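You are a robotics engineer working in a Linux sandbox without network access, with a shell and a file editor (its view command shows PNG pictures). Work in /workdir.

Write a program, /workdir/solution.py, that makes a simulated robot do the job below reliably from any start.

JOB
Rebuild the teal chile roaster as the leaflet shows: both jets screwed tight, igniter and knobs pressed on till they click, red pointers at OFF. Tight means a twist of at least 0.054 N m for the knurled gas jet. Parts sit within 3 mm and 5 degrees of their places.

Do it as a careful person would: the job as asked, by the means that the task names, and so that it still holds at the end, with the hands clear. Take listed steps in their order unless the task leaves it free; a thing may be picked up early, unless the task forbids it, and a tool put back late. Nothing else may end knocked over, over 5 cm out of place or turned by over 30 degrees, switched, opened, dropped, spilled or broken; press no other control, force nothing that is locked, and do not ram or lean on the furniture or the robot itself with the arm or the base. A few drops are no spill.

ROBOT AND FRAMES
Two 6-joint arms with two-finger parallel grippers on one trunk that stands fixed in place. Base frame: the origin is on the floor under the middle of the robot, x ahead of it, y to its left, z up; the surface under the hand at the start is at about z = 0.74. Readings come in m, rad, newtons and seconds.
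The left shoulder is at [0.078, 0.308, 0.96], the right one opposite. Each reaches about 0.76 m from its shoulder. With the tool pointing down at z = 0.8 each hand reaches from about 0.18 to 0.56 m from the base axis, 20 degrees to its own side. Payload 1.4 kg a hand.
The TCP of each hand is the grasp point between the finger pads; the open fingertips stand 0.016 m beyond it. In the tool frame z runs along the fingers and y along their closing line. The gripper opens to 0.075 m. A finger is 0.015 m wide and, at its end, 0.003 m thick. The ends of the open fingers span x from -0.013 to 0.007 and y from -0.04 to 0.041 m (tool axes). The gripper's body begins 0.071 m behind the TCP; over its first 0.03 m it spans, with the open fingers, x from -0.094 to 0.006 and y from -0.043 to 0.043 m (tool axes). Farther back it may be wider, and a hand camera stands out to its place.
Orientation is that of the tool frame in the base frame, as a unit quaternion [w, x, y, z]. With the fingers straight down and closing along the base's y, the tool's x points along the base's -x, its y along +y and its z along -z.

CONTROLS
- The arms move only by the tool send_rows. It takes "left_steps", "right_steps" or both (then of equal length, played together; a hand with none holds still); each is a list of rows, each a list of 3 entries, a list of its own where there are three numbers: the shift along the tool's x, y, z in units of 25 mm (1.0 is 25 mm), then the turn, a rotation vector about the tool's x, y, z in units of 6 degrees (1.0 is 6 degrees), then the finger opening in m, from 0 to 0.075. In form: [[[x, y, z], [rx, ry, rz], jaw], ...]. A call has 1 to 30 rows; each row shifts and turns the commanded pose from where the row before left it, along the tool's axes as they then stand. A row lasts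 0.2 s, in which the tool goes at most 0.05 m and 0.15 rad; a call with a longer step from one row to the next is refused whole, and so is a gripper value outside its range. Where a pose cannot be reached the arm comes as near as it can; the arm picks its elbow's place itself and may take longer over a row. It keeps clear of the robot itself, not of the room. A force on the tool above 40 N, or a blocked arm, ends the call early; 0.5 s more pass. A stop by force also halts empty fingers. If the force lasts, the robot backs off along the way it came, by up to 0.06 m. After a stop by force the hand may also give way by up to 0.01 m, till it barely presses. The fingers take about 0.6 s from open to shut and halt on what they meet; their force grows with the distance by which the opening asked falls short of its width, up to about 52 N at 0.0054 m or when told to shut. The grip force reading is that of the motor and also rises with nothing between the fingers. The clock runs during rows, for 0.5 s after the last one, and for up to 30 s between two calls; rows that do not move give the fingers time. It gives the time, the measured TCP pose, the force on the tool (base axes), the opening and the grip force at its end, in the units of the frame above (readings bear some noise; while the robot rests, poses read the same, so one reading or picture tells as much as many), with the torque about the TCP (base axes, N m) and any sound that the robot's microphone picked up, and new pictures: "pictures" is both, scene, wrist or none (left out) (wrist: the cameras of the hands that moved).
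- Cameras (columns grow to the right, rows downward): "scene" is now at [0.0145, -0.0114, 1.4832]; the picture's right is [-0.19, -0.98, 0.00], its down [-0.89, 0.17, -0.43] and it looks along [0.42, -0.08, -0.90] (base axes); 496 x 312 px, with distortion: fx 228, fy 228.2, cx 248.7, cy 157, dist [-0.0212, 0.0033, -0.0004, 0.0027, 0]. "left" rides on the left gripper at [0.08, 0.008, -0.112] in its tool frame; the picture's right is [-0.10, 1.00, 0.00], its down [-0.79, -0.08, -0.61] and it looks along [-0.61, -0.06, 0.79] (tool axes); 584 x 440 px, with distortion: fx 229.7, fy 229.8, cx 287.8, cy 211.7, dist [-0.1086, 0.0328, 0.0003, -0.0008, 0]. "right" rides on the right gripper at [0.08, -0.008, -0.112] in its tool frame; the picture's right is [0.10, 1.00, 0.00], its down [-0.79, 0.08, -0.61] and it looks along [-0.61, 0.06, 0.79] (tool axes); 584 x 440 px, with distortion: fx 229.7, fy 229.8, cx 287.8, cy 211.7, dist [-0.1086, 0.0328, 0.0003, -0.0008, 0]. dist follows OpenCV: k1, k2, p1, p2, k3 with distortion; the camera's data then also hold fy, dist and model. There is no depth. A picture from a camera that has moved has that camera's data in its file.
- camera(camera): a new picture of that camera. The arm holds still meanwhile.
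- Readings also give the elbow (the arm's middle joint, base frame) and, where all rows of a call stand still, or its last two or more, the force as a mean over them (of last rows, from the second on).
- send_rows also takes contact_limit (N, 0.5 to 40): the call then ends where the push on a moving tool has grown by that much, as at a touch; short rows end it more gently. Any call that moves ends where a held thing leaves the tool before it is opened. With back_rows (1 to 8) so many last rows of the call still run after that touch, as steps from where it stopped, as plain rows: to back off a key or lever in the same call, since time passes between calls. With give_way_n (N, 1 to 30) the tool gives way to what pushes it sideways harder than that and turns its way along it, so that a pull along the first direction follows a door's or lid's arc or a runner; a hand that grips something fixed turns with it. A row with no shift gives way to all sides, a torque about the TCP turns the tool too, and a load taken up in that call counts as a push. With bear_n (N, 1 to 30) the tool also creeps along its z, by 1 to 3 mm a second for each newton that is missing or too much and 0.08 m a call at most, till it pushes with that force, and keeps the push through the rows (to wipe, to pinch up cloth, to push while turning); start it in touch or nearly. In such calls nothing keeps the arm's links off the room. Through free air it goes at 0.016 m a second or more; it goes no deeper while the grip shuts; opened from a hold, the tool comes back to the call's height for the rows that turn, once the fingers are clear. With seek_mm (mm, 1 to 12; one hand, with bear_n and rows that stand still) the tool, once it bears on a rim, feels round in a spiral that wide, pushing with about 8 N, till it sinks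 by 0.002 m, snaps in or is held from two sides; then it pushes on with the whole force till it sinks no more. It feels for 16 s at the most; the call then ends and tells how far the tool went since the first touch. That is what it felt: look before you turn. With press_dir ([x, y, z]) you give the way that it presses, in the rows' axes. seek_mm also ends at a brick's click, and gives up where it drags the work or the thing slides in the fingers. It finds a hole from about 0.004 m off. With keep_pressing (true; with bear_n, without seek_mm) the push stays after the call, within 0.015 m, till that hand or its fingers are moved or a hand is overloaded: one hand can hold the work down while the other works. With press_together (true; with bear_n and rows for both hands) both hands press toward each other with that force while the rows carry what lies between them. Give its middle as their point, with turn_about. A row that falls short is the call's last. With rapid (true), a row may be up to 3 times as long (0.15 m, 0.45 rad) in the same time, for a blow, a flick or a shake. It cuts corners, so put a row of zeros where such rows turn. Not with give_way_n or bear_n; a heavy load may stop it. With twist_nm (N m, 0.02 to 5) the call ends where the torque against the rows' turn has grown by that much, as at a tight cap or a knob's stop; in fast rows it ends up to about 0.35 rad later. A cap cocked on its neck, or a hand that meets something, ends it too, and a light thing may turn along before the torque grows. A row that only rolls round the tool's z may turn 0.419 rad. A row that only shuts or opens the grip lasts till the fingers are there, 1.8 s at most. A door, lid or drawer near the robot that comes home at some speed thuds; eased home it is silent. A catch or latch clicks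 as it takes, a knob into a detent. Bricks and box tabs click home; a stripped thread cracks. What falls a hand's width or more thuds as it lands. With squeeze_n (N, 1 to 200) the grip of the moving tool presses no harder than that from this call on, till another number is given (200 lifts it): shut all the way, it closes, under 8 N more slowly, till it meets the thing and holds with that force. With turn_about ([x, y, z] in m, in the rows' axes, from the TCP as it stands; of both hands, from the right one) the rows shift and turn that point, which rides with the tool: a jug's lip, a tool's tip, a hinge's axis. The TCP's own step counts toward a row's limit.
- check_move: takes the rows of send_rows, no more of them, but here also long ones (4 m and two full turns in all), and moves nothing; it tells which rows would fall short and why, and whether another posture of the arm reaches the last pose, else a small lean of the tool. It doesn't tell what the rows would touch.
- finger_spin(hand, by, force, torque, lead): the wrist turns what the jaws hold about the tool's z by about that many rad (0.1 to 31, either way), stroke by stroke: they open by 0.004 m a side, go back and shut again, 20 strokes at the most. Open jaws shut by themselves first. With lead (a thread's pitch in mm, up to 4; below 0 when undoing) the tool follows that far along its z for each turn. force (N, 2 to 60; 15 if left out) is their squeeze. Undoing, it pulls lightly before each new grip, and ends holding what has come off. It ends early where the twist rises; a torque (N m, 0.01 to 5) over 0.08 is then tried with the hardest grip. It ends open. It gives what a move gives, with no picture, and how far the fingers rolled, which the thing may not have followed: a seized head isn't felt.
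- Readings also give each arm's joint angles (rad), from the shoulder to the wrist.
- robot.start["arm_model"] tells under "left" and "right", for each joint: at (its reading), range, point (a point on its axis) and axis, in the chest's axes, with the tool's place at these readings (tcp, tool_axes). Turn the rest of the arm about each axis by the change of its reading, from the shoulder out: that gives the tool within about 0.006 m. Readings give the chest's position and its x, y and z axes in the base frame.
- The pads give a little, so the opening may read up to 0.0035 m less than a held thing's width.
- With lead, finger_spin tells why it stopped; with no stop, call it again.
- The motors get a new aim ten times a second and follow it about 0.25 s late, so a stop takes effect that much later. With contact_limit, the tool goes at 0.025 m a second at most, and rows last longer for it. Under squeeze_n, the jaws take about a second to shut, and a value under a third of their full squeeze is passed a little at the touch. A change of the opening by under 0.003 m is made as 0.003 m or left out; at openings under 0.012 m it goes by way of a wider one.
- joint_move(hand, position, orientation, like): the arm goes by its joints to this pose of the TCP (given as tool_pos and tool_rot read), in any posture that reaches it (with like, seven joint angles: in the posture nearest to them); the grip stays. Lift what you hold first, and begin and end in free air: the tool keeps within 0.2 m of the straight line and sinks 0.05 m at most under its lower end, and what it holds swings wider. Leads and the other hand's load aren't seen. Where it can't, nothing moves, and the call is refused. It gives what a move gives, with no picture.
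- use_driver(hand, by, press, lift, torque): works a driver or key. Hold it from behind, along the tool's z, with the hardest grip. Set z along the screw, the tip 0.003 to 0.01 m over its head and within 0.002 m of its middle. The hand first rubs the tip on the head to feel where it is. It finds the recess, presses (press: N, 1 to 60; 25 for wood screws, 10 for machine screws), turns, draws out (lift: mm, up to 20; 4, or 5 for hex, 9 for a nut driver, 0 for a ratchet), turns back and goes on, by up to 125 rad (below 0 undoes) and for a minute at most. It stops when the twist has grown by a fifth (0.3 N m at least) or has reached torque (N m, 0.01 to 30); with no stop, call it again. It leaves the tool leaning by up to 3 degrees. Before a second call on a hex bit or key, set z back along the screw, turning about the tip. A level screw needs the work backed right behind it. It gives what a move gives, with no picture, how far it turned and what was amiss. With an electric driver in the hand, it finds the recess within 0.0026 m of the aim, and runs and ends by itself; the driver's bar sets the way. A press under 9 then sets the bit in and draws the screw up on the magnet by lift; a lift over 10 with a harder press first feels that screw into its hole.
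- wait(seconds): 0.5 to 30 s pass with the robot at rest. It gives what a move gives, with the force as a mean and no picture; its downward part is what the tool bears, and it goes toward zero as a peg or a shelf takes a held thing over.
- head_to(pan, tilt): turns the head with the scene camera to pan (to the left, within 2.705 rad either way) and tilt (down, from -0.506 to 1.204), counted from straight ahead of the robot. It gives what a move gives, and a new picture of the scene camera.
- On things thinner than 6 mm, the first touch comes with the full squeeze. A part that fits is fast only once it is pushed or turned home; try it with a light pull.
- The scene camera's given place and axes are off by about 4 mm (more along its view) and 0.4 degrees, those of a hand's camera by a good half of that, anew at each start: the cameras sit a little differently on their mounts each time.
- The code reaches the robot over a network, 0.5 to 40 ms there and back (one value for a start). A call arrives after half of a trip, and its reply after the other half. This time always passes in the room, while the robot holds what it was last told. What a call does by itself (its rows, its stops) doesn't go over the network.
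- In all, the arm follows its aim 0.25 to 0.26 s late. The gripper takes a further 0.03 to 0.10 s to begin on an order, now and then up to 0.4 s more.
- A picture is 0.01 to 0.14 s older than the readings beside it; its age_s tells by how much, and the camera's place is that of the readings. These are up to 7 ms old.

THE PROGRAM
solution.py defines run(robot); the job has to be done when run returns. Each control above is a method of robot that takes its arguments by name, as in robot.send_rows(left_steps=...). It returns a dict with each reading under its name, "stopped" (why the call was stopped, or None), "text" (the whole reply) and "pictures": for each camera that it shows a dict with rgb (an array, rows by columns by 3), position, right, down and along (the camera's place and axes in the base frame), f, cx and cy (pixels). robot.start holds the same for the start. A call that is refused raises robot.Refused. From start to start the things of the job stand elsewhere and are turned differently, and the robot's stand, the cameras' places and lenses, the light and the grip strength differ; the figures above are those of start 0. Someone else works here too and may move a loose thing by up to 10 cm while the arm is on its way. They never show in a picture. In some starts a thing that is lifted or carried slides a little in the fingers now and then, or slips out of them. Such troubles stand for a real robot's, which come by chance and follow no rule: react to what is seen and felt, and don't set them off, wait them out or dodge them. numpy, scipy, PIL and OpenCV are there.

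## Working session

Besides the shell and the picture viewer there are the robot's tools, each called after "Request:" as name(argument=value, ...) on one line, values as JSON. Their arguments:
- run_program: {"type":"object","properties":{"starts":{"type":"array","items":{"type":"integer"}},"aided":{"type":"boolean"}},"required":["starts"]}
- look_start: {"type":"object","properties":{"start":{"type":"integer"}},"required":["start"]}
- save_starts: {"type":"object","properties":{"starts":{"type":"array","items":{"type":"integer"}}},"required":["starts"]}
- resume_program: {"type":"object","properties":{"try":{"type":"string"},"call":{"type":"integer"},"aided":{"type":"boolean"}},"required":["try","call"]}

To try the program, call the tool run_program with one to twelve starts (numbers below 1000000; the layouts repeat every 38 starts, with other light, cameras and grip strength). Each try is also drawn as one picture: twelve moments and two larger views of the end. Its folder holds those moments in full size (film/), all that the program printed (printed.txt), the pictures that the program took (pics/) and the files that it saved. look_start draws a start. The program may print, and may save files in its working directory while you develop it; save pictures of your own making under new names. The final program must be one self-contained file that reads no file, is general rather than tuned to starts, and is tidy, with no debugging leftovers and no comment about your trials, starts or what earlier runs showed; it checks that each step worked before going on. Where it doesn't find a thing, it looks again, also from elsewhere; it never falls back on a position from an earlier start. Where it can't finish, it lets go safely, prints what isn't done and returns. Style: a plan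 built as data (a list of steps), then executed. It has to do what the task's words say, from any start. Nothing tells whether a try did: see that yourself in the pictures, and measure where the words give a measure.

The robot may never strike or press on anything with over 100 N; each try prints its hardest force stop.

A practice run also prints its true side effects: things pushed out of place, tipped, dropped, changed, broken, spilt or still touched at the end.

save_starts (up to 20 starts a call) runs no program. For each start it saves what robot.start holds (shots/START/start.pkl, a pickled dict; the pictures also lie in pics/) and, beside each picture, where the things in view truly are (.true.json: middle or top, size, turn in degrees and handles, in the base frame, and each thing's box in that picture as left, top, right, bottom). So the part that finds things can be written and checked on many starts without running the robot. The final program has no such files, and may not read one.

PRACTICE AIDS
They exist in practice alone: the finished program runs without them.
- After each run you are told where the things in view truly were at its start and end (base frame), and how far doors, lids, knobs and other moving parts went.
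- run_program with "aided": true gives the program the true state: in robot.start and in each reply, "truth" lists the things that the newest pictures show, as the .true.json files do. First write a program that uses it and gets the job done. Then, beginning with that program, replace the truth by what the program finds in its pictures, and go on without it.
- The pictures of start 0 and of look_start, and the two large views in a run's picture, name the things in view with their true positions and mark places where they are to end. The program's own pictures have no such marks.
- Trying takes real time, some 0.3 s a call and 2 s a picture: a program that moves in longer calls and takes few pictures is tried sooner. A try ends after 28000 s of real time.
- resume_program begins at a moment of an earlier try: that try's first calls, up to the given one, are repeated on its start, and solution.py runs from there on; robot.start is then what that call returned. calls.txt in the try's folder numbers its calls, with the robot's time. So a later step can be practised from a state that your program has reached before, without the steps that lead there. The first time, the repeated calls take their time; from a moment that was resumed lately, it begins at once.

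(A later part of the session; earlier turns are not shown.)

```bash
cd /workdir; ls; ls tools src; wc -l src/*; cat tools/build.py; cat tools/ed.py; cat tools/dr.py
```

```text
pics
runs
shots
solution.py
src
src_old
start0
tools
v
src:
05_dev.py
10_geometry.py
20_arm.py
30_solids.py
40_vision.py
50_roaster.py
51_hand.py
52_models.py
54_parts.py
60_calibration.py
70_arm.py
80_bench.py
82_route.py
84_skills.py
90_plan.py
95_run.py

tools:
__pycache__
b32_1.pkl
b32_11.pkl
b32_12.pkl
b32_17.pkl
b32_4.pkl
b32_6.pkl
b32_7.pkl
b32_9.pkl
build.py
bundle.py
bundle2.py
core.py
d32.pkl
dev.py
dims.py
dr.py
dv.py
ed.py
eng.py
err1.py
err2.py
ev.py
fake.py
fing.py
geo1.pkl
geo1.py
geo2.pkl
geo2.py
hier.py
hist.py
lg.py
mkset.py
mont.py
nv.py
pm.py
pr.sh
raw.py
set32.pkl
sw33_1.pkl
sw33_6.pkl
sweep.py
t_det.py
t_insp.py
t_load.py
t_over.py
t_plan.py
t_slide.py
t_watch.py
t_yaw.py
tv.py
vis.py
    4 src/05_dev.py
   89 src/10_geometry.py
   55 src/20_arm.py
  174 src/30_solids.py
  198 src/40_vision.py
   80 src/50_roaster.py
   72 src/51_hand.py
   87 src/52_models.py
  151 src/54_parts.py
   87 src/60_calibration.py
  190 src/70_arm.py
  328 src/80_bench.py
  114 src/82_route.py
  389 src/84_skills.py
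   31 src/90_plan.py
   77 src/95_run.py
 2126 total
import glob,sys
src=''.join(open(f).read() for f in sorted(glob.glob('/workdir/src/*.py')))
open('/workdir/tools/core.py','w').write(src)
if 'final' in sys.argv: open('/workdir/solution.py','w').write(src.rstrip()+'\n')
print(src.count('\n'),'lines')
import glob
def sub(a,b,count=1):
    hits=[(f,open(f).read()) for f in sorted(glob.glob('/workdir/src/*.py'))]
    hits=[(f,s) for f,s in hits if a in s]
    n=sum(s.count(a) for f,s in hits)
    assert n==count,(n,a)
    for f,s in hits: open(f,'w').write(s.replace(a,b))
"""logging harness around core.run for practice runs"""
import sys; sys.path.insert(0,'/workdir/tools')
from dv import *
import dv, core, traceback
LOG=[None]; BENCH=[None]; T0=time.time()
def say(*a):
    print(f'#{REC[0].n} t{REC[0].t:.0f}',*a,file=LOG[0],flush=True)
DEADLINE=[1e9]; CAP=[None]
class Overtime(Exception): pass
class Rec2(Rec):
    def __getattr__(s,name):
        if name.startswith('_'): raise AttributeError(name)
        if name=='Refused': return s._r.Refused
        def f(**k):
            if s.t>DEADLINE[0]: DEADLINE[0]=1e9; raise Overtime()
            try: r=getattr(s._r,name)(**k)
            except s._r.Refused as e: s.n+=1; say('REFUSED',name,str(e)[:300]); raise
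            s.n+=1; s.log.append((name,{a:b for a,b in k.items() if 'steps' not in a},{a:b for a,b in r.items() if a not in('pictures','text')})); s.t=r.get('time_s',s.t)
            if r.get('truth') is not None and r.get('pictures'): s.truth=r['truth']
            extra=' | '.join(l for l in r['text'].split('\n') if l.strip() and not l.startswith(('left_','right_','chest','time_s','head pan','left joints','right joints','stops so far')))
            if extra and name not in('camera','head_to') or r.get('stopped'): say('   **',name,extra[:300])
            return r
        return f
NAMES={getattr(core,v).name:k for k,v in KINDNAMES.items()}
def middle(kind): return np.r_[((kind.surface.min(0)+kind.surface.max(0))/2)[:2],HEIGHT[kind.name]/2]
def versus(kind,pose):
    c=carry(pose,middle(kind)); ts=[t for t in REC[0].truth if t['name']==NAMES[kind.name]]
    if not ts: return ''
    t=min(ts,key=lambda t:norm(1000*np.array(t['centre'])-c)); p=1000*np.array(t['centre'])
    out='| err %s'%(c-p)
    R=[x for x in REC[0].truth if x['name']=='chile roaster']
    if R:
        R=true_roaster(R); l=carry(inv(R),p)
        if abs(l[0]+32)<150 and abs(l[1])<130: out+=' rel %s true %s'%(carry(inv(BENCH[0].roaster),c)-l,l-(0,0,middle(kind)[2]))
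    out+=' tilt %.0f'%t['tilt']
    if kind.symmetry!=ROUND: out+=' dyaw %.1f'%wrap(yaw_of(pose)-yaw_of(part_pose(t)),180)
    return out
def show(x):
    return fmt(x) if isinstance(x,np.ndarray) and x.shape==(4,4) else fmtw(x) if isinstance(x,np.ndarray) and x.shape==(6,) else '%.2f'%x if isinstance(x,float) else x
PICS={}
def keep(tag,shot,pose):
    rec=REC[0]
    if id(shot.rgb) not in PICS: PICS[id(shot.rgb)]=(shot.rgb,cv2.imencode('.jpg',shot.rgb,[cv2.IMWRITE_JPEG_QUALITY,97,cv2.IMWRITE_JPEG_SAMPLING_FACTOR,cv2.IMWRITE_JPEG_SAMPLING_FACTOR_444])[1])
    rec.notes.append(dict(tag=tag,n=rec.n,jpg=PICS[id(shot.rgb)][1],pic=dict(f=shot.focal[0],fy=shot.focal[1],cx=shot.centre[0],cy=shot.centre[1],dist=shot.dist),cam=shot.pose.copy(),
        bodies=[(shape_name(s),p) for s,p in shot.bodies],pose=pose,truth=rec.truth,roaster=BENCH[0].roaster,width=[a.width for a in BENCH[0].arms]))
    for k in list(PICS)[:-3]: del PICS[k]
def shape_name(s):
    if s is CAMERA_BODY: return 'camera'
    for m in (*KINDS,*LANDMARKS):
        if m.shape is s: return m.name
    return next(w for w in range(-5,82) if hand_shape(w) is s)
def named(n): return CAMERA_BODY if n=='camera' else hand_shape(n) if isinstance(n,int) else next(m for m in (*KINDS,*LANDMARKS) if m.name==n).shape
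def reshot(n): return Shot(dict(n['pic'],rgb=cv2.imdecode(n['jpg'],1)),n['cam'],[(named(s),p) for s,p in n['bodies']])
def _note(tag,*a):
    if len(a)>=3 and isinstance(a[2],Fit):
        shot,model,fit=a[:3]
        if fit.pose is None: return say(tag,'none')
        if tag.startswith('sight') and (fit.count<60 or (model is not ROASTER and fit.score<0.42)): return
        if tag.startswith('stock') and fit.score<0.3: return
        extra=versus(model,fit.pose) if isinstance(model,Kind) else ''
        R=[x for x in REC[0].truth if x['name']=='chile roaster']
        if model is ROASTER and R: extra='| err '+fmtw(twist(BENCH[0].roaster,true_roaster(R)))
        say(tag,*([] if tag.startswith('sight') else [fmt(fit.pose)]),'s%.2f n%d'%(fit.score,fit.count),*map(show,a[3:]),extra); keep(tag,shot,fit.pose)
    elif tag in('poised','lowered'):
        b,arm,station,x=a; say(tag,fmtw(twist(inv(b.roaster)@arm.pose@arm.held,station)),show(x),'w%.1f'%arm.width,'bend %.2f'%arm.q[2])
    else: say(tag,*map(show,a))
core.note=_note
_Bench=core.Bench
def go(robot,body=None,state=None):
    LOG[0]=open('log.txt','w')
    class B(_Bench):
        def __new__(cls,r):
            if state:
                b=pickle.load(open(glob.glob('/workdir/runs/'+state)[0],'rb')); b.robot._r=robot; REC[0]=b.robot
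            else: b=_Bench(r)
            BENCH[0]=b; return b
    REC[0]=Rec2(robot); core.Bench=B
    persist=core.persist
    def logged(bench,work,*a):
        say('=====',work.__name__,*[s.name for s in a],'real %.0f cpu %.0f'%(time.time()-T0,time.process_time())); DEADLINE[0]=REC[0].t+CAP[0] if CAP[0] else 1e9; return persist(bench,work,*a)
    core.persist=logged
    try:
        if body: body(B(REC[0]))
        else: core.run(REC[0])
    except Exception: traceback.print_exc(); traceback.print_exc(file=LOG[0])
    finally:
        say('end real %.0f cpu %.0f'%(time.time()-T0,time.process_time())); pickle.dump(REC[0].notes,open('notes.pkl','wb')); pickle.dump(REC[0].log[1:],open('log.pkl','wb'))
HEIGHT={'gas jet':16,'igniter':32,'burner body':43,'large flame ring':14,'large flame cover':12,'small flame ring':14,'small flame cover':14,'pan support':77,'gas knob':28,'roasting screen':36}
def truly(step):
    k=step.kind; m=middle(k).copy(); m[2]=HEIGHT[k.name]/2; R=[x for x in REC[0].truth if x['name']=='chile roaster']
    ts=[t for t in REC[0].truth if t['name']==NAMES[k.name]]
    if not R or not ts: return None
    offs=[(carry(inv(true_roaster(R)),1000*np.array(t['centre']))-carry(step.seat,m),t['tilt']) for t in ts]
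    return min(offs,key=lambda o:norm(o[0]))
_confirm=core.confirm
OVERRULE=[False]
def confirm2(bench,arm,step,part):
    try: _confirm(bench,arm,step,part); ok=True
    except Trouble as e: ok=False; err=e
    t=truly(step)
    if t is not None:
        good=norm(t[0][:2])<4 and abs(t[0][2])<2.5 and t[1]<5
        say('verdict',ok,good,t[0],t[1])
        if good and not ok and OVERRULE[0]:
            if part in bench.loose: bench.loose.remove(part)
            bench.fitted.append(step); return
    if not ok: raise err
core.confirm=confirm2
def steps(ks):
    def body(b):
        for work in (get_bearings,bring_roaster,Bench.survey_parts): core.persist(b,work)
        for k in ks:
            try:
                core.persist(b,seat_part,PLAN[k])
                if PLAN[k].fasten: core.persist(b,PLAN[k].fasten,PLAN[k])
            except (Trouble,Overtime) as e:
                say('TROUBLE GIVEN UP',repr(e))
                if isinstance(e,Overtime): core.recover(b,e)
                try: core.persist(b,stand_back)
                except (Trouble,Overtime) as e: say('TROUBLE STUCK',repr(e)); return
                if 2<k<8 or k<2:
                    pass
        core.persist(b,stand_back)
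    return body
```

```bash
cd /workdir; cat src/00* src/05* src/10* src/20* src/30* 2>/dev/null
```

```text
def note(*a, **k):
    pass


import itertools
from contextlib import suppress
from dataclasses import dataclass
from functools import cache, cached_property

import cv2
import numpy as np
from scipy.linalg import block_diag
from scipy.spatial import ConvexHull
from scipy.spatial.transform import Rotation


class Trouble(Exception):
    """A step did not work out."""


class Unseen(Trouble):
    """A thing is out of view."""


class Blocked(Trouble):
    """An arm does not get where it is sent."""


# ---------------------------------------------------------------- geometry
# Lengths are in mm, poses are 4 x 4 matrices, and a twist is a shift and a
# rotation vector in base axes, taken about the pose's own origin.

def frame(p=(0, 0, 0), w=(0, 0, 0)):
    T = np.eye(4)
    T[:3, :3] = cv2.Rodrigues(np.array(w, float))[0]
    T[:3, 3] = p
    return T


def at(x, y, z, yaw=0.0):
    return frame((x, y, z), (0, 0, np.radians(yaw)))


def inv(T):
    return np.linalg.inv(T)


def carry(T, points):
    """Points as one pose, or each of many, carries them."""
    if T.ndim > 2:
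        return points @ T[..., :3, :3].swapaxes(-1, -2) + T[..., None, :3, 3]
    return np.asarray(points, float) @ T[:3, :3].T + T[:3, 3]


def twist(A, B):
    """The twist that takes pose B to pose A."""
    turn = Rotation.from_matrix(A[:3, :3] @ B[:3, :3].T).as_rotvec()
    return np.r_[A[:3, 3] - B[:3, 3], turn]


def nudge(T, d):
    out = frame(w=d[3:]) @ T
    out[..., :3, 3] = T[..., :3, 3] + d[:3]
    return out


def raised(T, height):
    return at(0, 0, height) @ T


def yaw_of(T):
    return np.degrees(np.arctan2(T[1, 0] - T[0, 1], T[0, 0] + T[1, 1]))


def tilt_of(T):
    return np.degrees(np.arccos(np.clip(abs(T[..., 2, 2]), 0, 1)))


def wrap(angle, period=360.0):
    return (angle + period / 2) % period - period / 2


def norm(v):
    return np.linalg.norm(v, axis=-1)


def hand_pose(p, yaw=0.0, lean=0.0, side=0.0):
    """Fingers down at p, turned by yaw, their tips leaning ahead and to the left."""
    down = np.diag([-1.0, 1, -1, 1])
    return (at(*p, yaw) @ frame(w=(np.radians(side), 0, 0))
            @ frame(w=(0, -np.radians(lean), 0)) @ down)


# -------------------------------------------------------------- kinematics

SHOULDER = {"left": np.array([60.0, 300, 960]), "right": np.array([60.0, -300, 960])}
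LINKS = (0.0, 20.0, 264.0, 252.2, 73.9, 0.0)    # along x, before each joint
AXES = np.eye(3)[[2, 1, 1, 1, 2, 0]]
FLANGE = frame((166.4, 0, -44), (0, np.pi / 2, 0))
LOW = np.array([-2.0, -3.0, 0.25, -1.29, -1.5, -2.05])
HIGH = np.array([2.0, 0.45, 2.7, 1.77, 1.5, 2.05])
STIFFNESS = np.array([80e3, 80e3, 80e3, 10e3, 10e3, 10e3])    # N mm / rad


def forward(side, q):
    """Tool pose and Jacobian at the joint angles q."""
    T = frame(SHOULDER[side])
    points, axes = [], []
    for link, axis, angle in zip(LINKS, AXES, q):
        T = T @ frame((link, 0, 0), axis * angle)
        points.append(T[:3, 3])
        axes.append(T[:3, :3] @ axis)
    T = T @ FLANGE
    return T, np.vstack([np.cross(axes, T[:3, 3] - points).T, np.transpose(axes)])


def inverse(side, T, least_bend=0.0):
    """Joint angles for one pose or many.

    A pose that would stretch the elbow beyond least_bend is drawn in toward
    the shoulder at the same height."""
    x, z = T[..., :3, 0], T[..., :3, 2]
    w = T[..., :3, 3] - FLANGE[0, 3] * z + FLANGE[2, 3] * x - SHOULDER[side]
    swing = np.arctan2(w[..., 1], w[..., 0])
    out = np.stack([np.cos(swing), np.sin(swing), 0 * swing], -1)
    down = np.arctan2(-z[..., 2], (z * out).sum(-1))
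    aside = np.arcsin(np.clip(np.cross(out, z)[..., 2], -1, 1))
    k = np.sin(down)[..., None] * out + np.cos(down)[..., None] * [0, 0, 1]
    roll = np.arctan2((x * np.cross(k, z)).sum(-1), -(x * k).sum(-1))
    a, b = LINKS[2:4]
    r = norm(w[..., :2]) - LINKS[1] - LINKS[4] * np.cos(down)
    h = w[..., 2] + LINKS[4] * np.sin(down)
    r = np.minimum(r, np.sqrt(np.maximum(a * a + b * b + 2 * a * b * np.cos(least_bend) - h * h, 1)))
    bend = np.arccos(np.clip((r * r + h * h - a * a - b * b) / (2 * a * b), -1, 1))
    lift = -np.arctan2(h, r) - np.arctan2(b * np.sin(bend), a + b * np.cos(bend))
    return np.stack([swing, lift, bend, down - lift - bend, aside, roll], -1)


def skeleton(side, T):
    """Points along the middle of an arm, from its elbow to its gripper, for one pose or many."""
    q = inverse(side, T)
    swing, slopes = q[..., :1], np.cumsum(q[..., 1:4], -1)
    out, drop = (np.cumsum(LINKS[2:5] * share(slopes), -1) for share in (np.cos, np.sin))
    joints = np.stack([(LINKS[1] + out) * np.cos(swing), (LINKS[1] + out) * np.sin(swing), -drop], -1)
    joints = np.concatenate([SHOULDER[side] + joints, carry(T, np.array([(-35, 0, -55)]))], -2)
    return np.concatenate(np.linspace(joints[..., :-1, :], joints[..., 1:, :], 5), -2)


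# ------------------------------------------------------------------ solids
# A shape is a list of tubes and convex hulls, and a body is a shape and its pose.
# Each solid gives its edges as rows of (point, tangent), points on its surface
# and in its core, its footprint, and the distance at which rays enter it.

def segment(a, b, step):
    a, b = np.array(a, float), np.array(b, float)
    count = max(1, round(norm(b - a) / step))
    share = (np.arange(count)[:, None] + 0.5) / count
    return np.hstack([a + share * (b - a), np.tile((b - a) / norm(b - a), (count, 1))])


def circle(centre, radius, step):
    count = max(8, round(2 * np.pi * radius / step))
    a = (np.arange(count) + 0.5) * 2 * np.pi / count
    c, s, zero = np.cos(a), np.sin(a), 0 * a
    return np.hstack([centre + radius * np.c_[c, s, zero], np.c_[-s, c, zero]])


def outline(corners, step):
    return np.vstack([segment(a, b, step) for a, b in zip(corners, np.roll(corners, -1, 0))])


def carry_edges(T, edges):
    return np.hstack([carry(T, edges[:, :3]), edges[:, 3:6] @ T[:3, :3].T, edges[:, 6:]])


def shadow(points):
    return points[ConvexHull(points[:, :2]).vertices]


class Tube:
    def __init__(self, colour, outer, z0, z1, inner=0.0, pose=np.eye(4)):
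        self.colour, self.outer, self.inner = colour, outer, inner
        self.z0, self.z1, self.pose, self.back = z0, z1, pose, inv(pose)

    def rims(self, step):
        return [circle((0, 0, z), r, step) for r in (self.outer, self.inner) if r
                for z in (self.z0, self.z1)]

    def points(self, step):
        return carry(self.pose, np.vstack(self.rims(step))[:, :3])

    def core(self):
        radius = (self.outer + self.inner) / 2
        heights = np.interp([0.25, 0.5, 0.75], (0, 1), (self.z0, self.z1))
        return carry(self.pose, np.vstack([circle((0, 0, z), radius, 10) for z in heights])[:, :3])

    def footprint(self, pose):
        """The outline from above, and that of the hole if there is one."""
        rims = [carry(pose @ self.pose, rim[:, :3]) for rim in self.rims(3)]
        return [shadow(np.vstack(rims[:2]))] + rims[3:]

    def edges(self, eye, step):
        eye = carry(self.back, eye)
        edges = self.rims(step)
        if norm(eye[:2]) > self.outer:
            half = np.arccos(self.outer / norm(eye[:2]))
            for a in np.arctan2(eye[1], eye[0]) + np.array([half, -half]):
                x, y = self.outer * np.cos(a), self.outer * np.sin(a)
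                edges.append(segment((x, y, self.z0), (x, y, self.z1), step))
        return carry_edges(self.pose, np.vstack(edges))

    def entry(self, eye, rays):
        o, d = carry(self.back, eye), rays @ self.back[:3, :3].T + 1e-9
        a, b = (d[:, :2] ** 2).sum(1), d[:, :2] @ o[:2]

        def within(radius):
            half = np.sqrt(np.maximum(b * b - a * (o[:2] @ o[:2] - radius ** 2), 0))
            return (-b - half) / a, (-b + half) / a

        t0, t1 = (self.z0 - o[2]) / d[:, 2], (self.z1 - o[2]) / d[:, 2]
        enter, leave = within(self.outer)
        enter = np.maximum(enter, np.minimum(t0, t1))
        leave = np.minimum(leave, np.maximum(t0, t1))
        bore_in, bore_out = within(self.inner)
        enter = np.where((enter > bore_in) & (enter < bore_out), bore_out, enter)
        return np.where((enter < leave) & (enter > 0), enter, np.inf)


class Hull:
    def __init__(self, colour, corners):
        self.colour = colour
        hull = ConvexHull(corners)
        self.planes = np.unique(hull.equations.round(6), axis=0)
        self.creases = [hull.points[np.delete(face, k)]
                        for i, face in enumerate(hull.simplices)
                        for k, j in enumerate(hull.neighbors[i])
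                        if i < j and hull.equations[i, :3] @ hull.equations[j, :3] < 0.999]
        self.corners = hull.points[hull.vertices]

    def points(self, step):
        lines = [segment(a, b, step)[:, :3] for a, b in itertools.combinations(self.corners, 2)
                 if (self.planes @ np.r_[(a + b) / 2, 1]).max() > -0.01]
        points = np.vstack([self.corners, *lines])
        _, kept = np.unique((points / step).round(), axis=0, return_index=True)
        return np.vstack([self.corners, points[kept]])

    def core(self):
        middle = self.corners.mean(0)
        points = self.points(np.ptp(self.corners, axis=0).max() / 4) - middle
        return np.vstack([middle + 0.4 * points[::2], middle + 0.85 * points])

    def footprint(self, pose):
        return [shadow(carry(pose, self.corners))]

    def edges(self, eye, step):
        return np.vstack([segment(a, b, step) for a, b in self.creases])

    def entry(self, eye, rays):
        rate = rays @ self.planes[:, :3].T + 1e-12
        t = -(self.planes[:, :3] @ eye + self.planes[:, 3]) / rate
        enter = np.where(rate < 0, t, -np.inf).max(1)
        leave = np.where(rate > 0, t, np.inf).min(1)
        return np.where((enter < leave) & (enter > 0), enter, np.inf)


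def box(colour, xs, ys, zs, pose=np.eye(4)):
    return Hull(colour, carry(pose, list(itertools.product(xs, ys, zs))))


def points_on(shape, step):
    return np.vstack([solid.points(step) for solid in shape])


def cast(bodies, eye, rays):
    """Distance and colour of what each ray meets first among these bodies."""
    depth, colour = np.full(len(rays), np.inf), np.full(len(rays), NOTHING)
    for shape, pose in bodies:
        origin, local = carry(inv(pose), eye), rays @ pose[:3, :3]
        for solid in shape:
            t = solid.entry(origin, local)
            colour[t < depth] = solid.colour
            depth = np.minimum(depth, t)
    return depth, colour


def paint(image, outlines, value, corner, step=1.0):
    """Fill a footprint in an image whose rows run along x and columns along y."""
    cells = [((points[:, :2] - corner) / step * 16)[:, ::-1].round().astype(np.int32)
             for points in outlines]
    return cv2.fillPoly(image, cells, value, shift=4)


TABLE = 740.0


class Relief:
    """The height of everything known, on a grid of one mm."""

    CORNER, SIZE = np.array([0, -800]), np.array([1000, 1600])

    def __init__(self, bodies):
        self.maps = {0: np.full(self.SIZE, TABLE, np.float32)}
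        layers = [(carry(pose, solid.points(30))[:, 2].max(), solid.footprint(pose))
                  for shape, pose in bodies for solid in shape]
        for top, outlines in sorted(layers, key=lambda layer: layer[0]):
            paint(self.maps[0], outlines, max(TABLE, top), self.CORNER)

    def height(self, points, margin=0):
        """The greatest height within a margin around each point."""
        if margin not in self.maps:
            kernel = cv2.getStructuringElement(cv2.MORPH_ELLIPSE if margin < 10 else cv2.MORPH_RECT,
                                               (2 * margin + 1,) * 2)
            self.maps[margin] = cv2.dilate(self.maps[0], kernel)
        cells = np.clip(points[..., :2] - self.CORNER + 0.5, 0, self.SIZE - 1).astype(int)
        return self.maps[margin][cells[..., 0], cells[..., 1]]

    def clearance(self, poses, points, margin):
        """By how much the points stay above everything, at one pose or at each of many."""
        points = carry(poses, points)
        return (points[..., 2] - self.height(points, margin)).min(-1)
```

```bash
cd /workdir; cat src/40* src/50* src/51* src/52*
```

```text
# ------------------------------------------------------------------ vision

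# Colours of solids. Where two meet, the edge is told by the first of them.
RED, BRASS, WHITE, BLACK, METAL, TEAL, WOOD, FINGER, NOTHING = range(9)
TABLE_GREEN = np.array([106, 128, 110], np.float32)


def ramp(x, low, high):
    return np.clip((x - low) / (high - low), 0, 1)


def camera_pose(picture):
    T = frame(1000 * np.array(picture["position"]))
    axes = np.transpose([picture["right"], picture["down"], picture["along"]])
    T[:3, :3] = Rotation.from_matrix(axes).as_matrix()
    return T


class Shot:
    """A picture, its camera's pose, and the known bodies that may hide things in it."""

    def __init__(self, picture, pose, bodies=()):
        self.rgb, self.pose, self.bodies = picture["rgb"], pose, list(bodies)
        self.focal = np.array([picture["f"], picture.get("fy", picture["f"])])
        self.centre = np.array([picture["cx"], picture["cy"]])
        self.dist = np.array(picture.get("dist", np.zeros(5)), float)
        self.bands, self.likeness = colour_maps(self.rgb)
        self.landmarks = []    # those that were made out in it

    @property
    def eye(self):
        return self.pose[:3, 3]

    def project(self, points):
        Y = (np.asarray(points, float) - self.eye) @ self.pose[:3, :3]
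        depth = np.maximum(Y[..., 2], 0.3 * norm(Y))
        x, y = Y[..., 0] / depth, Y[..., 1] / depth
        r2 = x * x + y * y
        k1, k2, p1, p2, k3 = self.dist
        gain = 1 + r2 * (k1 + r2 * (k2 + r2 * k3))
        u = x * gain + 2 * p1 * x * y + p2 * (r2 + 2 * x * x)
        v = y * gain + 2 * p2 * x * y + p1 * (r2 + 2 * y * y)
        return np.stack([u, v], -1) * self.focal + self.centre

    def rays(self, pixels):
        flat = ((np.asarray(pixels, float) - self.centre) / self.focal).reshape(-1, 1, 2)
        flat = cv2.undistortPoints(flat, np.eye(3), self.dist)[:, 0]
        rays = np.c_[flat, np.ones(len(flat))] @ self.pose[:3, :3].T
        return rays / norm(rays)[:, None]

    def inside(self, pixels, border=3):
        size = np.array(self.rgb.shape[1::-1])
        return ((pixels >= border) & (pixels < size - border)).all(-1)

    def sample(self, image, pixels):
        """Values of an image at a two-dimensional array of pixel positions."""
        return np.concatenate([cv2.remap(image, np.float32(pixels[k:k + 30000]), None, cv2.INTER_LINEAR,
                                         borderMode=cv2.BORDER_REPLICATE)
                               for k in range(0, len(pixels), 30000)])

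    def others(self, shape):
        return [body for body in self.bodies if body[0] is not shape]

    def sees(self, points, shape, pose=None, slack=1.0):
        """Which points on a shape lie in the picture, unhidden. Given its pose, it hides some itself."""
        bodies = self.others(shape) + ([] if pose is None else [(shape, pose)])
        rays = points - self.eye
        depth, _ = cast(bodies, self.eye, rays / norm(rays)[:, None])
        return self.inside(self.project(points)) & (depth > norm(rays) - slack)

    @cached_property
    def unhidden(self):
        """An image that is 1 where the hand is out of the way."""
        pixels = np.mgrid[2:self.rgb.shape[1]:4, 2:self.rgb.shape[0]:4].T
        _, colour = cast(self.bodies[:1], self.eye, self.rays(pixels))
        free = cv2.erode(np.float32(colour != FINGER).reshape(pixels.shape[:2]), np.ones((3, 3)))
        return cv2.resize(free, self.rgb.shape[1::-1])

    def blank(self, bodies):
        """Take the colours of known bodies out, so that nothing else is found in them."""
        for shape, pose in bodies:
            for solid in shape:
                rim = cv2.convexHull(np.int32(self.project(carry(pose, solid.points(10))).round()))
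                cv2.fillConvexPoly(self.likeness[solid.colour], rim, 0)
                cv2.polylines(self.likeness[solid.colour], [rim], True, 0, 4)

    def likeness_at(self, colour, points):
        """How like a colour a two-dimensional array of points looks, and which are in view."""
        pixels = self.project(points)
        seen = self.sample(self.unhidden, pixels) * self.inside(pixels)
        return self.sample(self.likeness[colour], pixels) * seen, seen


def colour_maps(rgb):
    """For each colour, a band in which it stands out and each pixel's likeness to it."""
    rgb = cv2.GaussianBlur(rgb.astype(np.float32), (0, 0), 0.7)
    r, g, b = cv2.split(rgb)
    table = rgb[(g > 1.1 * r) & (g < 1.5 * r) & (g > 1.02 * b)]
    r, g, b = cv2.split(rgb * TABLE_GREEN / np.median([*table[::20], *[TABLE_GREEN] * 50], 0))
    level = (r + g + b) / 3 + 12
    red, yellow = (r - g) / level, (r + 0.5 * g - 1.5 * b) / (1.5 * level)
    teal, light, pale = (g + b - 2 * r) / (2 * level), np.log(level / 127), np.log((b + 12) / 122)
    tint = np.hypot(2 * red, yellow)
    bands = {RED: red / 2, BRASS: yellow, WHITE: pale, BLACK: -light, METAL: -tint,
             TEAL: teal, WOOD: red}
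    grey = ramp(red, -0.125, -0.07) * ramp(tint, 0.42, 0.28)
    likeness = {RED: ramp(red, 0.3, 0.6), BRASS: ramp(yellow, 0.52, 0.68),
                WHITE: grey * ramp(tint, 0.33, 0.22) * ramp(light, -0.5, -0.1),
                BLACK: grey * ramp(light, -0.3, -0.6),
                METAL: grey * ramp(light, -0.9, -0.5), TEAL: ramp(teal, 0.35, 0.55),
                WOOD: ramp(red, 0.03, 0.12)}
    return np.dstack([bands[colour] for colour in range(FINGER)]), likeness


def edge_normals(shot, edges):
    """Pixel positions of edge points, and unit vectors toward the edges' left."""
    pixels = shot.project(edges[:, :3])
    along = shot.project(edges[:, :3] + 0.1 * edges[:, 3:6]) - pixels
    along /= norm(along)[:, None] + 1e-12
    return pixels, np.c_[along[:, 1], -along[:, 0]]


def edge_profiles(shot, image, pixels, normals, reach):
    """The image across each edge point, in half pixels, smoothed along the edge."""
    steps = np.arange(-reach - 2, reach + 2.01, 0.5)
    across = pixels[:, None] + steps[:, None] * normals[:, None]
    along = 0.8 * np.c_[-normals[:, 1], normals[:, 0]][:, None]
    return sum(shot.sample(image, across + k * along) for k in (-1, 0, 1)) / 3


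def best_peaks(response, reach):
    """Offset in pixels and weight of the best peak near the middle of each row."""
    steps = 0.5 * (np.arange(response.shape[1]) - (response.shape[1] - 1) / 2)
    middle = response[:, 1:-1]
    peaks = (middle >= response[:, :-2]) & (middle > response[:, 2:])
    merit = np.where(peaks, middle * np.exp(-(steps[1:-1] / reach) ** 2), 0)
    rows, best = np.arange(len(response)), merit.argmax(1) + 1
    before, peak, after = (response[rows, best + k] for k in (-1, 0, 1))
    found = merit.max(1) > 0
    offset = steps[best] + 0.25 * (before - after) / np.minimum(before - 2 * peak + after, -1e-9)
    return np.where(found, offset, 0), np.where(found, ramp(peak, 0, 0.15) ** 2, 0)


@dataclass
class Fit:
    pose: np.ndarray
    score: float           # the share of the model's edges that were found in place
    count: int             # how many of its edge points were in view
    information: np.ndarray


def fit_edges(shot, model, guess, spread, reaches, start=None):
    """Move a model from a guess, or from another start, until its edges lie on the picture's.

    spread is the covariance of the guess, and reaches are the distances in
    pixels over which edges are looked for, round by round. Blur may swell or
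    shrink the whole outline a little, which is fitted along with the pose."""
    pose, prior = guess if start is None else start, block_diag(inv(spread), model.swell ** -2)
    for reach in reaches:
        try:
            points, pixels, normals, offset, weight = model.measure(shot, pose, reach)
        except Unseen:
            return Fit(guess, 0.0, 0, 0 * spread)
        shifts = np.stack([((shot.project(points + 0.1 * e) - pixels) * normals).sum(1) / 0.1
                           for e in np.eye(3)], 1)
        J = np.c_[shifts, np.cross(points - pose[:3, 3], shifts), np.ones(len(points))]
        step, pull = np.zeros(7), prior @ np.r_[twist(pose, guess), 0]
        for k in range(6):
            scale = max(0.6, 0.6 * reach * 0.7 ** k)
            robust = weight / (1 + ((offset - J @ step) / scale) ** 2) ** 2
            information = J.T @ (J * robust[:, None])
            step = np.linalg.solve(information + prior, J.T @ (robust * offset) - pull)
        pose = nudge(pose, step[:6])
    score = weight[abs(offset - J @ step) < 1].sum() / max(20, len(weight))
    information -= np.outer(information[6], information[6]) / (information + prior)[6, 6]
    return Fit(pose, score, len(weight), information[:6, :6])


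def spread(shift, height, tilt, turn):
    """Covariance of a pose from its deviations in mm and degrees."""
    return np.diag(np.r_[shift, shift, height, np.radians([tilt, tilt, turn])] ** 2)


def grid(centre, reach, step):
    """Points at height zero, in rows along x and columns along y."""
    xs, ys = (np.arange(-r, r + 1e-6, s) for r, s in np.broadcast(np.broadcast_to(reach, 2), step))
    return np.dstack(np.meshgrid(centre[0] + xs, centre[1] + ys, 0.0, indexing="ij"))


def best_apart(places, scores, apart, count):
    """Indices of the best scores whose places lie apart from each other."""
    scores, chosen = scores.copy(), []
    while len(chosen) < count and scores.max() > -np.inf:
        chosen.append(scores.argmax())
        scores[norm(places - places[chosen[-1]]) < apart] = -np.inf
    return chosen


# ------------------------------------------------------------- the roaster
# Its frame: origin in the middle of the burner on the top face, x toward the
# back, y to the left of someone who stands at the knobs.

STUDS = [(0.0, 22.3), (0.0, -22.3)]
SOCKET = (-75.1, 0.0)
STEMS = [(-139.8, 56.0), (-139.8, -56.0)]
SLOT_ANGLES = (45, 135, 225, 315)


class Roaster:
    name, level, swell = "roaster", 800.0, 0.001
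    body = [box(TEAL, (-175, 110), (-125, 125), (-54, -1)),
            box(METAL, (-99, 104), (-118, 118), (-2, -0.7))]
    fittings = ([Tube(METAL, 45, 0, 6.6, 40.2), Tube(METAL, 9.4, 0, 8.7, pose=at(*SOCKET, 0))]
                + [Tube(BRASS, 3, 0, 9, pose=at(*p, 0)) for p in STUDS]
                + [Tube(BRASS, 3, 0, 17, pose=at(*p, 0)) for p in STEMS]
                + [box(METAL, (86, 117), (-7.5, 7.5), (0, 16.3), at(0, 0, 0, a))
                   for a in SLOT_ANGLES])
    shape = body + fittings

    def __init__(self):
        """Rows of point, tangent, band, order (1 a step, 2 a line) and sign."""
        def oblong(x0, x1, half, z, step):
            return outline(np.array([(x0, -half, z), (x1, -half, z),
                                     (x1, half, z), (x0, half, z)]), step)

        plain, dark, paint = (BLACK, 1, 0), (BLACK, 1, 1), (BLACK, 2, -1)
        marks = [(oblong(-99.2, 104.3, 118.1, -0.7, 6), (TEAL, 1, -1)),
                 (circle((0, 0, 6.6), 45.1, 6), plain), (circle((0, 0, 6.6), 40.2, 5), plain),
                 (circle((*SOCKET, 8.7), 2.8, 2), dark), (circle((*SOCKET, 8.7), 9.4, 4), plain)]
        marks += [(carry_edges(at(0, 0, 0, a), oblong(89.6, 113.7, 3.75, 16.3, 3)), dark)
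                  for a in SLOT_ANGLES]
        strokes = [(-2.1, 37.6, 7.1, 37.6), (-2.1, 31, 7.1, 31), (-2.1, 26, 7.1, 26),
                   (2.5, 35.8, 2.5, 32.8), (-0.6, -25.5, 5.2, -25.5), (-0.6, -26.5, -0.6, -30.5),
                   (27.9, 0.6, 34.3, 0.6), (34.3, -0.4, 34.3, -3.9),
                   (27.9, -6.4, 34.3, -6.4), (34.3, -7.4, 34.3, -10.9)]
        lettering = np.vstack([segment((a, b, 0), (c, d, 0), 2.5) for a, b, c, d in strokes]
                              + [circle((2.3, -35, 0), 2.9, 3), circle((31.1, 7.1, 0), 3.2, 3)])
        for stem in STEMS:
            marks += [(circle((*stem, 0.3), 6.9, 3), (BRASS, 1, 1)),
                      (carry_edges(at(*stem, 0), lettering), paint)]
        self.edges = np.vstack([np.c_[rows, np.tile(kind, (len(rows), 1))] for rows, kind in marks])

    def measure(self, shot, pose, reach):
        edges = carry_edges(pose, self.edges)
        edges = edges[shot.sees(edges[:, :3], self.shape, pose, slack=3)]
        if len(edges) < 10:
            raise Unseen("the roaster is out of view")
        pixels, normals = edge_normals(shot, edges)
        band, order, sign = edges[:, 6].astype(int), edges[:, 7:8], edges[:, 8:9]
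        profile = edge_profiles(shot, shot.bands, pixels, normals, reach)
        profile = profile[np.arange(len(edges)), :, band]
        response = np.where(order == 1, profile[:, 5:-1] - profile[:, 1:-5],
                            profile[:, 3:-3] - (profile[:, 6:] + profile[:, :-6]) / 2)
        response = np.where(sign == 0, abs(response), response * sign)
        return edges[:, :3], pixels, normals, *best_peaks(response, reach)

    def candidates(self, shot, guess, reach, step, turns, count):
        """The poses around a guess at which the teal in the picture fits best."""
        offsets, poses, scores = grid((0, 0), reach, step).reshape(-1, 3), [], []
        for turn in turns:
            pose = guess @ at(0, 0, 0, turn)
            points = carry(pose, grid((-32, 0), (216, 180), 12).reshape(-1, 3))
            points = points[shot.sees(points, self.shape, pose, slack=40)]
            if len(points) == 0:
                raise Unseen("the roaster is out of view")
            rays = (points - shot.eye) / norm(points - shot.eye)[:, None]
            depth, colour = cast([(self.body, pose)], shot.eye, rays)
            points[colour != NOTHING] = (shot.eye + rays * depth[:, None])[colour != NOTHING]
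            teal, _ = shot.likeness_at(TEAL, points + offsets[:, None])
            scores.append(teal @ np.where(colour == TEAL, 1.0, -0.7) / max(1, (colour == TEAL).sum()))
            poses += [frame(offset) @ pose for offset in offsets]
        scores, poses = np.concatenate(scores), np.array(poses)
        return poses[best_apart(poses[:, :3, 3], scores, 2 * step, count)]


ROASTER = Roaster()


# ------------------------------------------------------------- the gripper

FINGER_FACES = ([(6.5, 16), (-3, 15.5), (-12, 7), (-18, 0), (-34, -20), (6.5, -20)],    # x, z
                [(6.5, -20), (-34, -20), (-60, -40), (-100, -57), (-100, -66), (7, -66)])
HAND_BODY = [box(FINGER, (-100, 7), (-45, 45), (-101, -66)),
             box(FINGER, (-76, -12), (-32, 32), (-200, -101))]
CAMERA_BODY = [box(FINGER, (62, 93), (-26, 26), (-138, -100))]
HAND_CORNERS = np.array([(x, sign * y, z) for sign in (1, -1) for x, y, z in (
    (5, 22, 16), (-12, 25, 7), (-34, 31, -20), (6, 31, -20), (-60, 36, -40), (-100, 45, -57),
    (7, 45, -66), (-100, 45, -101), (93, 26, -100), (93, 26, -138))])
PADS = at(1.5, 0, 12.5)    # where the fingertips hold small things


def finger_part(face, opening):
    corners = np.array([(x, opening / 2 + y, z) for x, z in face
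                        for y in (0, np.interp(-z, (-16, 20, 66), (2.5, 11, 24)))])
    return [Hull(FINGER, corners * (1, sign, 1)) for sign in (1, -1)]


@cache
def hand_shape(opening):
    """The gripper in the tool frame, without its camera."""
    return [solid for face in FINGER_FACES for solid in finger_part(face, opening)] + HAND_BODY


@cache
def hand_points(opening):
    """Points on the two fingertips, and on the rest of the hand."""
    shape = hand_shape(opening)
    return points_on(shape[:2], 5), np.vstack([points_on(shape[2:4], 8), points_on(shape[4:] + CAMERA_BODY, 16)])


def drawn_back(T, height):
    """A hand's pose, or each of many, raised in the plane of its finger pads."""
    way = (0, 0, 1) - T[..., 2:3, 1] * T[..., :3, 1]
    out = T.copy()
    out[..., :3, 3] += height * way / np.maximum(way[..., 2:], 0.3)
    return out


def pivoted(held, angle):
    """The pose of a part in the tool frame, after it has turned between the pads."""
    return PADS @ frame(w=(0, np.radians(angle), 0)) @ inv(PADS) @ held


def pinch(point, yaw, lean=0.0):
    """The hand pose whose fingertips straddle an upright line and just reach down to a point."""
    rise = 3.5 * np.cos(np.radians(lean)) + 5 * abs(np.sin(np.radians(lean)))
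    return hand_pose(np.add(point, (0, 0, rise)), yaw, lean) @ inv(PADS)


class Fingers:
    """The outline of both fingers as their own camera sees it."""

    RIM = np.array([(-34, 0, -25), (-25.1, 0, -12), (-17.8, 0, 0), (-11.6, 0, 7), (-7.2, 0, 12),
                    (-2.9, 0, 15), (4.2, 0.9, 16), (6.2, 2.2, 16), (5, 3.7, 14), (5, 4.8, 8),
                    (5, 6.2, 0), (5, 8.6, -12), (5, 12.2, -20), (5, 16.3, -30), (5, 20.6, -40)])

    swell = 0.001

    def __init__(self, opening):
        rims = [(self.RIM + (0, opening / 2, 0)) * (1, sign, 1) for sign in (1, -1)]
        self.edges = np.vstack([segment(a, b, 2.5) for rim in rims for a, b in zip(rim, rim[1:])])

    def measure(self, shot, pose, reach):
        edges = carry_edges(pose, self.edges)
        pixels, normals = edge_normals(shot, edges)
        profile = edge_profiles(shot, np.exp(-shot.bands[..., BLACK] / 2), pixels, normals, reach)
        response = 2 * abs(profile[:, 5:-1] - profile[:, 1:-5]) / profile.mean(1, keepdims=True)
        return edges[:, :3], pixels, normals, *best_peaks(response, reach)


# ------------------------------------------------- finding things in pictures

def halo(solid, attitude=np.eye(4)):
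    """Points around a solid, where its colour should have ended."""
    points = carry(attitude, solid.points(5))
    low, size = points.min(0), np.ptp(points, axis=0)
    rim = outline(shadow(points) * (1, 1, 0), size.max() / 6)
    margin = 3 + 0.3 * size[2] + 0.05 * size[:2].min()
    return rim[:, :3] + margin * np.cross(rim[:, 3:], (0, 0, 1)) + (0, 0, low[2] + size[2] / 2)


class Model:
    """A shape to look for. Its first solid is the one that tells most."""

    swell = 0.5    # pixels

    def __init__(self, name, shape):
        self.name, self.shape = name, shape
        self.cores = {}
        for colour in dict.fromkeys(solid.colour for solid in shape):
            points = np.vstack([solid.core() for solid in shape if solid.colour == colour])
            self.cores[colour] = np.random.default_rng(0).permutation(points)[:60]

    def measure(self, shot, pose, reach):
        """Points on the outline, and how far and how clearly the picture shows it beside them."""
        eye, own, others = carry(inv(pose), shot.eye), [(self.shape, pose)], shot.others(self.shape)
        step = 2.5 * norm(eye) / shot.focal[0]
        edges = carry_edges(pose, np.vstack([solid.edges(eye, step) for solid in self.shape]))
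        edges = edges[shot.sees(edges[:, :3], self.shape, pose, slack=0.2)]
        if len(edges) < 6:
            raise Unseen(f"the {self.name} is out of view")
        pixels, normals = edge_normals(shot, edges)
        left, right = (cast(own, shot.eye, shot.rays(pixels + k * normals))[1] for k in (1, -1))
        outward, inside = normals * np.where(left < right, -1, 1)[:, None], np.minimum(left, right)
        behind = cast(own + others, shot.eye, shot.rays(pixels + 2 * outward))[1]
        keep = (left != right) & ~((inside == BLACK) & np.isin(behind, (BLACK, FINGER)))
        if keep.sum() < 6:
            raise Unseen(f"the {self.name} is hidden")
        edges, pixels, outward, inside, behind = (a[keep] for a in (edges, pixels, outward, inside, behind))
        profile = edge_profiles(shot, shot.bands, pixels, outward, reach)
        rise = profile[:, 5:-1] - profile[:, 1:-5]
        response = np.where(behind < inside, 1, -1)[:, None] * rise[np.arange(len(edges)), :,
                                                                     np.minimum(inside, behind)]
        return edges[:, :3], pixels, outward, *best_peaks(response + 0.3 * abs(rise[..., BLACK]), reach)

    def likeness(self, shot, attitude, places=np.zeros((1, 3))):
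        """How well the colours in a picture suit this attitude at each of many places."""
        def share(colour, points):
            like, seen = shot.likeness_at(colour, places[:, None] + points)
            return like.sum(1) / np.maximum(seen.sum(1), 0.6 * len(points))

        first, *others = (share(colour, carry(attitude, points))
                          for colour, points in self.cores.items())
        return first + 0.3 * sum(others) - share(self.shape[0].colour, halo(self.shape[0], attitude))

    def guesses(self, shot, attitudes, places, count):
        """The likeliest poses among these attitudes at these places."""
        colour, poses, scores = self.shape[0].colour, [], []
        for attitude in attitudes:
            probes = places[:, None] + carry(attitude, self.cores[colour][:8])
            likely = places[shot.likeness_at(colour, probes)[0].mean(1) > 0.25]
            if len(likely):
                scores.append(self.likeness(shot, attitude, likely))
                poses.append(attitude + np.pad(likely[..., None], ((0, 0), (0, 1), (3, 0))))
        if not poses:
            return []
        scores, poses = np.concatenate(scores), np.concatenate(poses)
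        apart = 4 + 0.15 * np.ptp(self.cores[colour], axis=0).max()
        return [poses[k] for k in best_apart(poses[:, :3, 3], scores, apart, count) if scores[k] > 0.4]


class Landmark(Model):
    """A wooden thing that lies on the table and helps to calibrate the arms."""

    level = TABLE

    def candidates(self, shot, guess, reach, step, turns, count):
        places = grid(guess[:2, 3], reach, step).reshape(-1, 3) + (0, 0, TABLE)
        return self.guesses(shot, [at(0, 0, 0, yaw_of(guess) + a) for a in turns], places, count)


BOARD = Landmark("board", [box(WOOD, (-150, 150), (-137.5, 137.5), (0, 6))])
STAND = Landmark("stand", [box(WOOD, (-42.5, 42.5), (-135, 135), (0, 22))])
# Other people's things lie to the left of the board: low ones first, then tall ones.
KEEP_OUT = [box(WOOD, (-190, 250), (141, 400), (0, 45)), box(WOOD, (-190, 250), (177, 400), (0, 195))]
```

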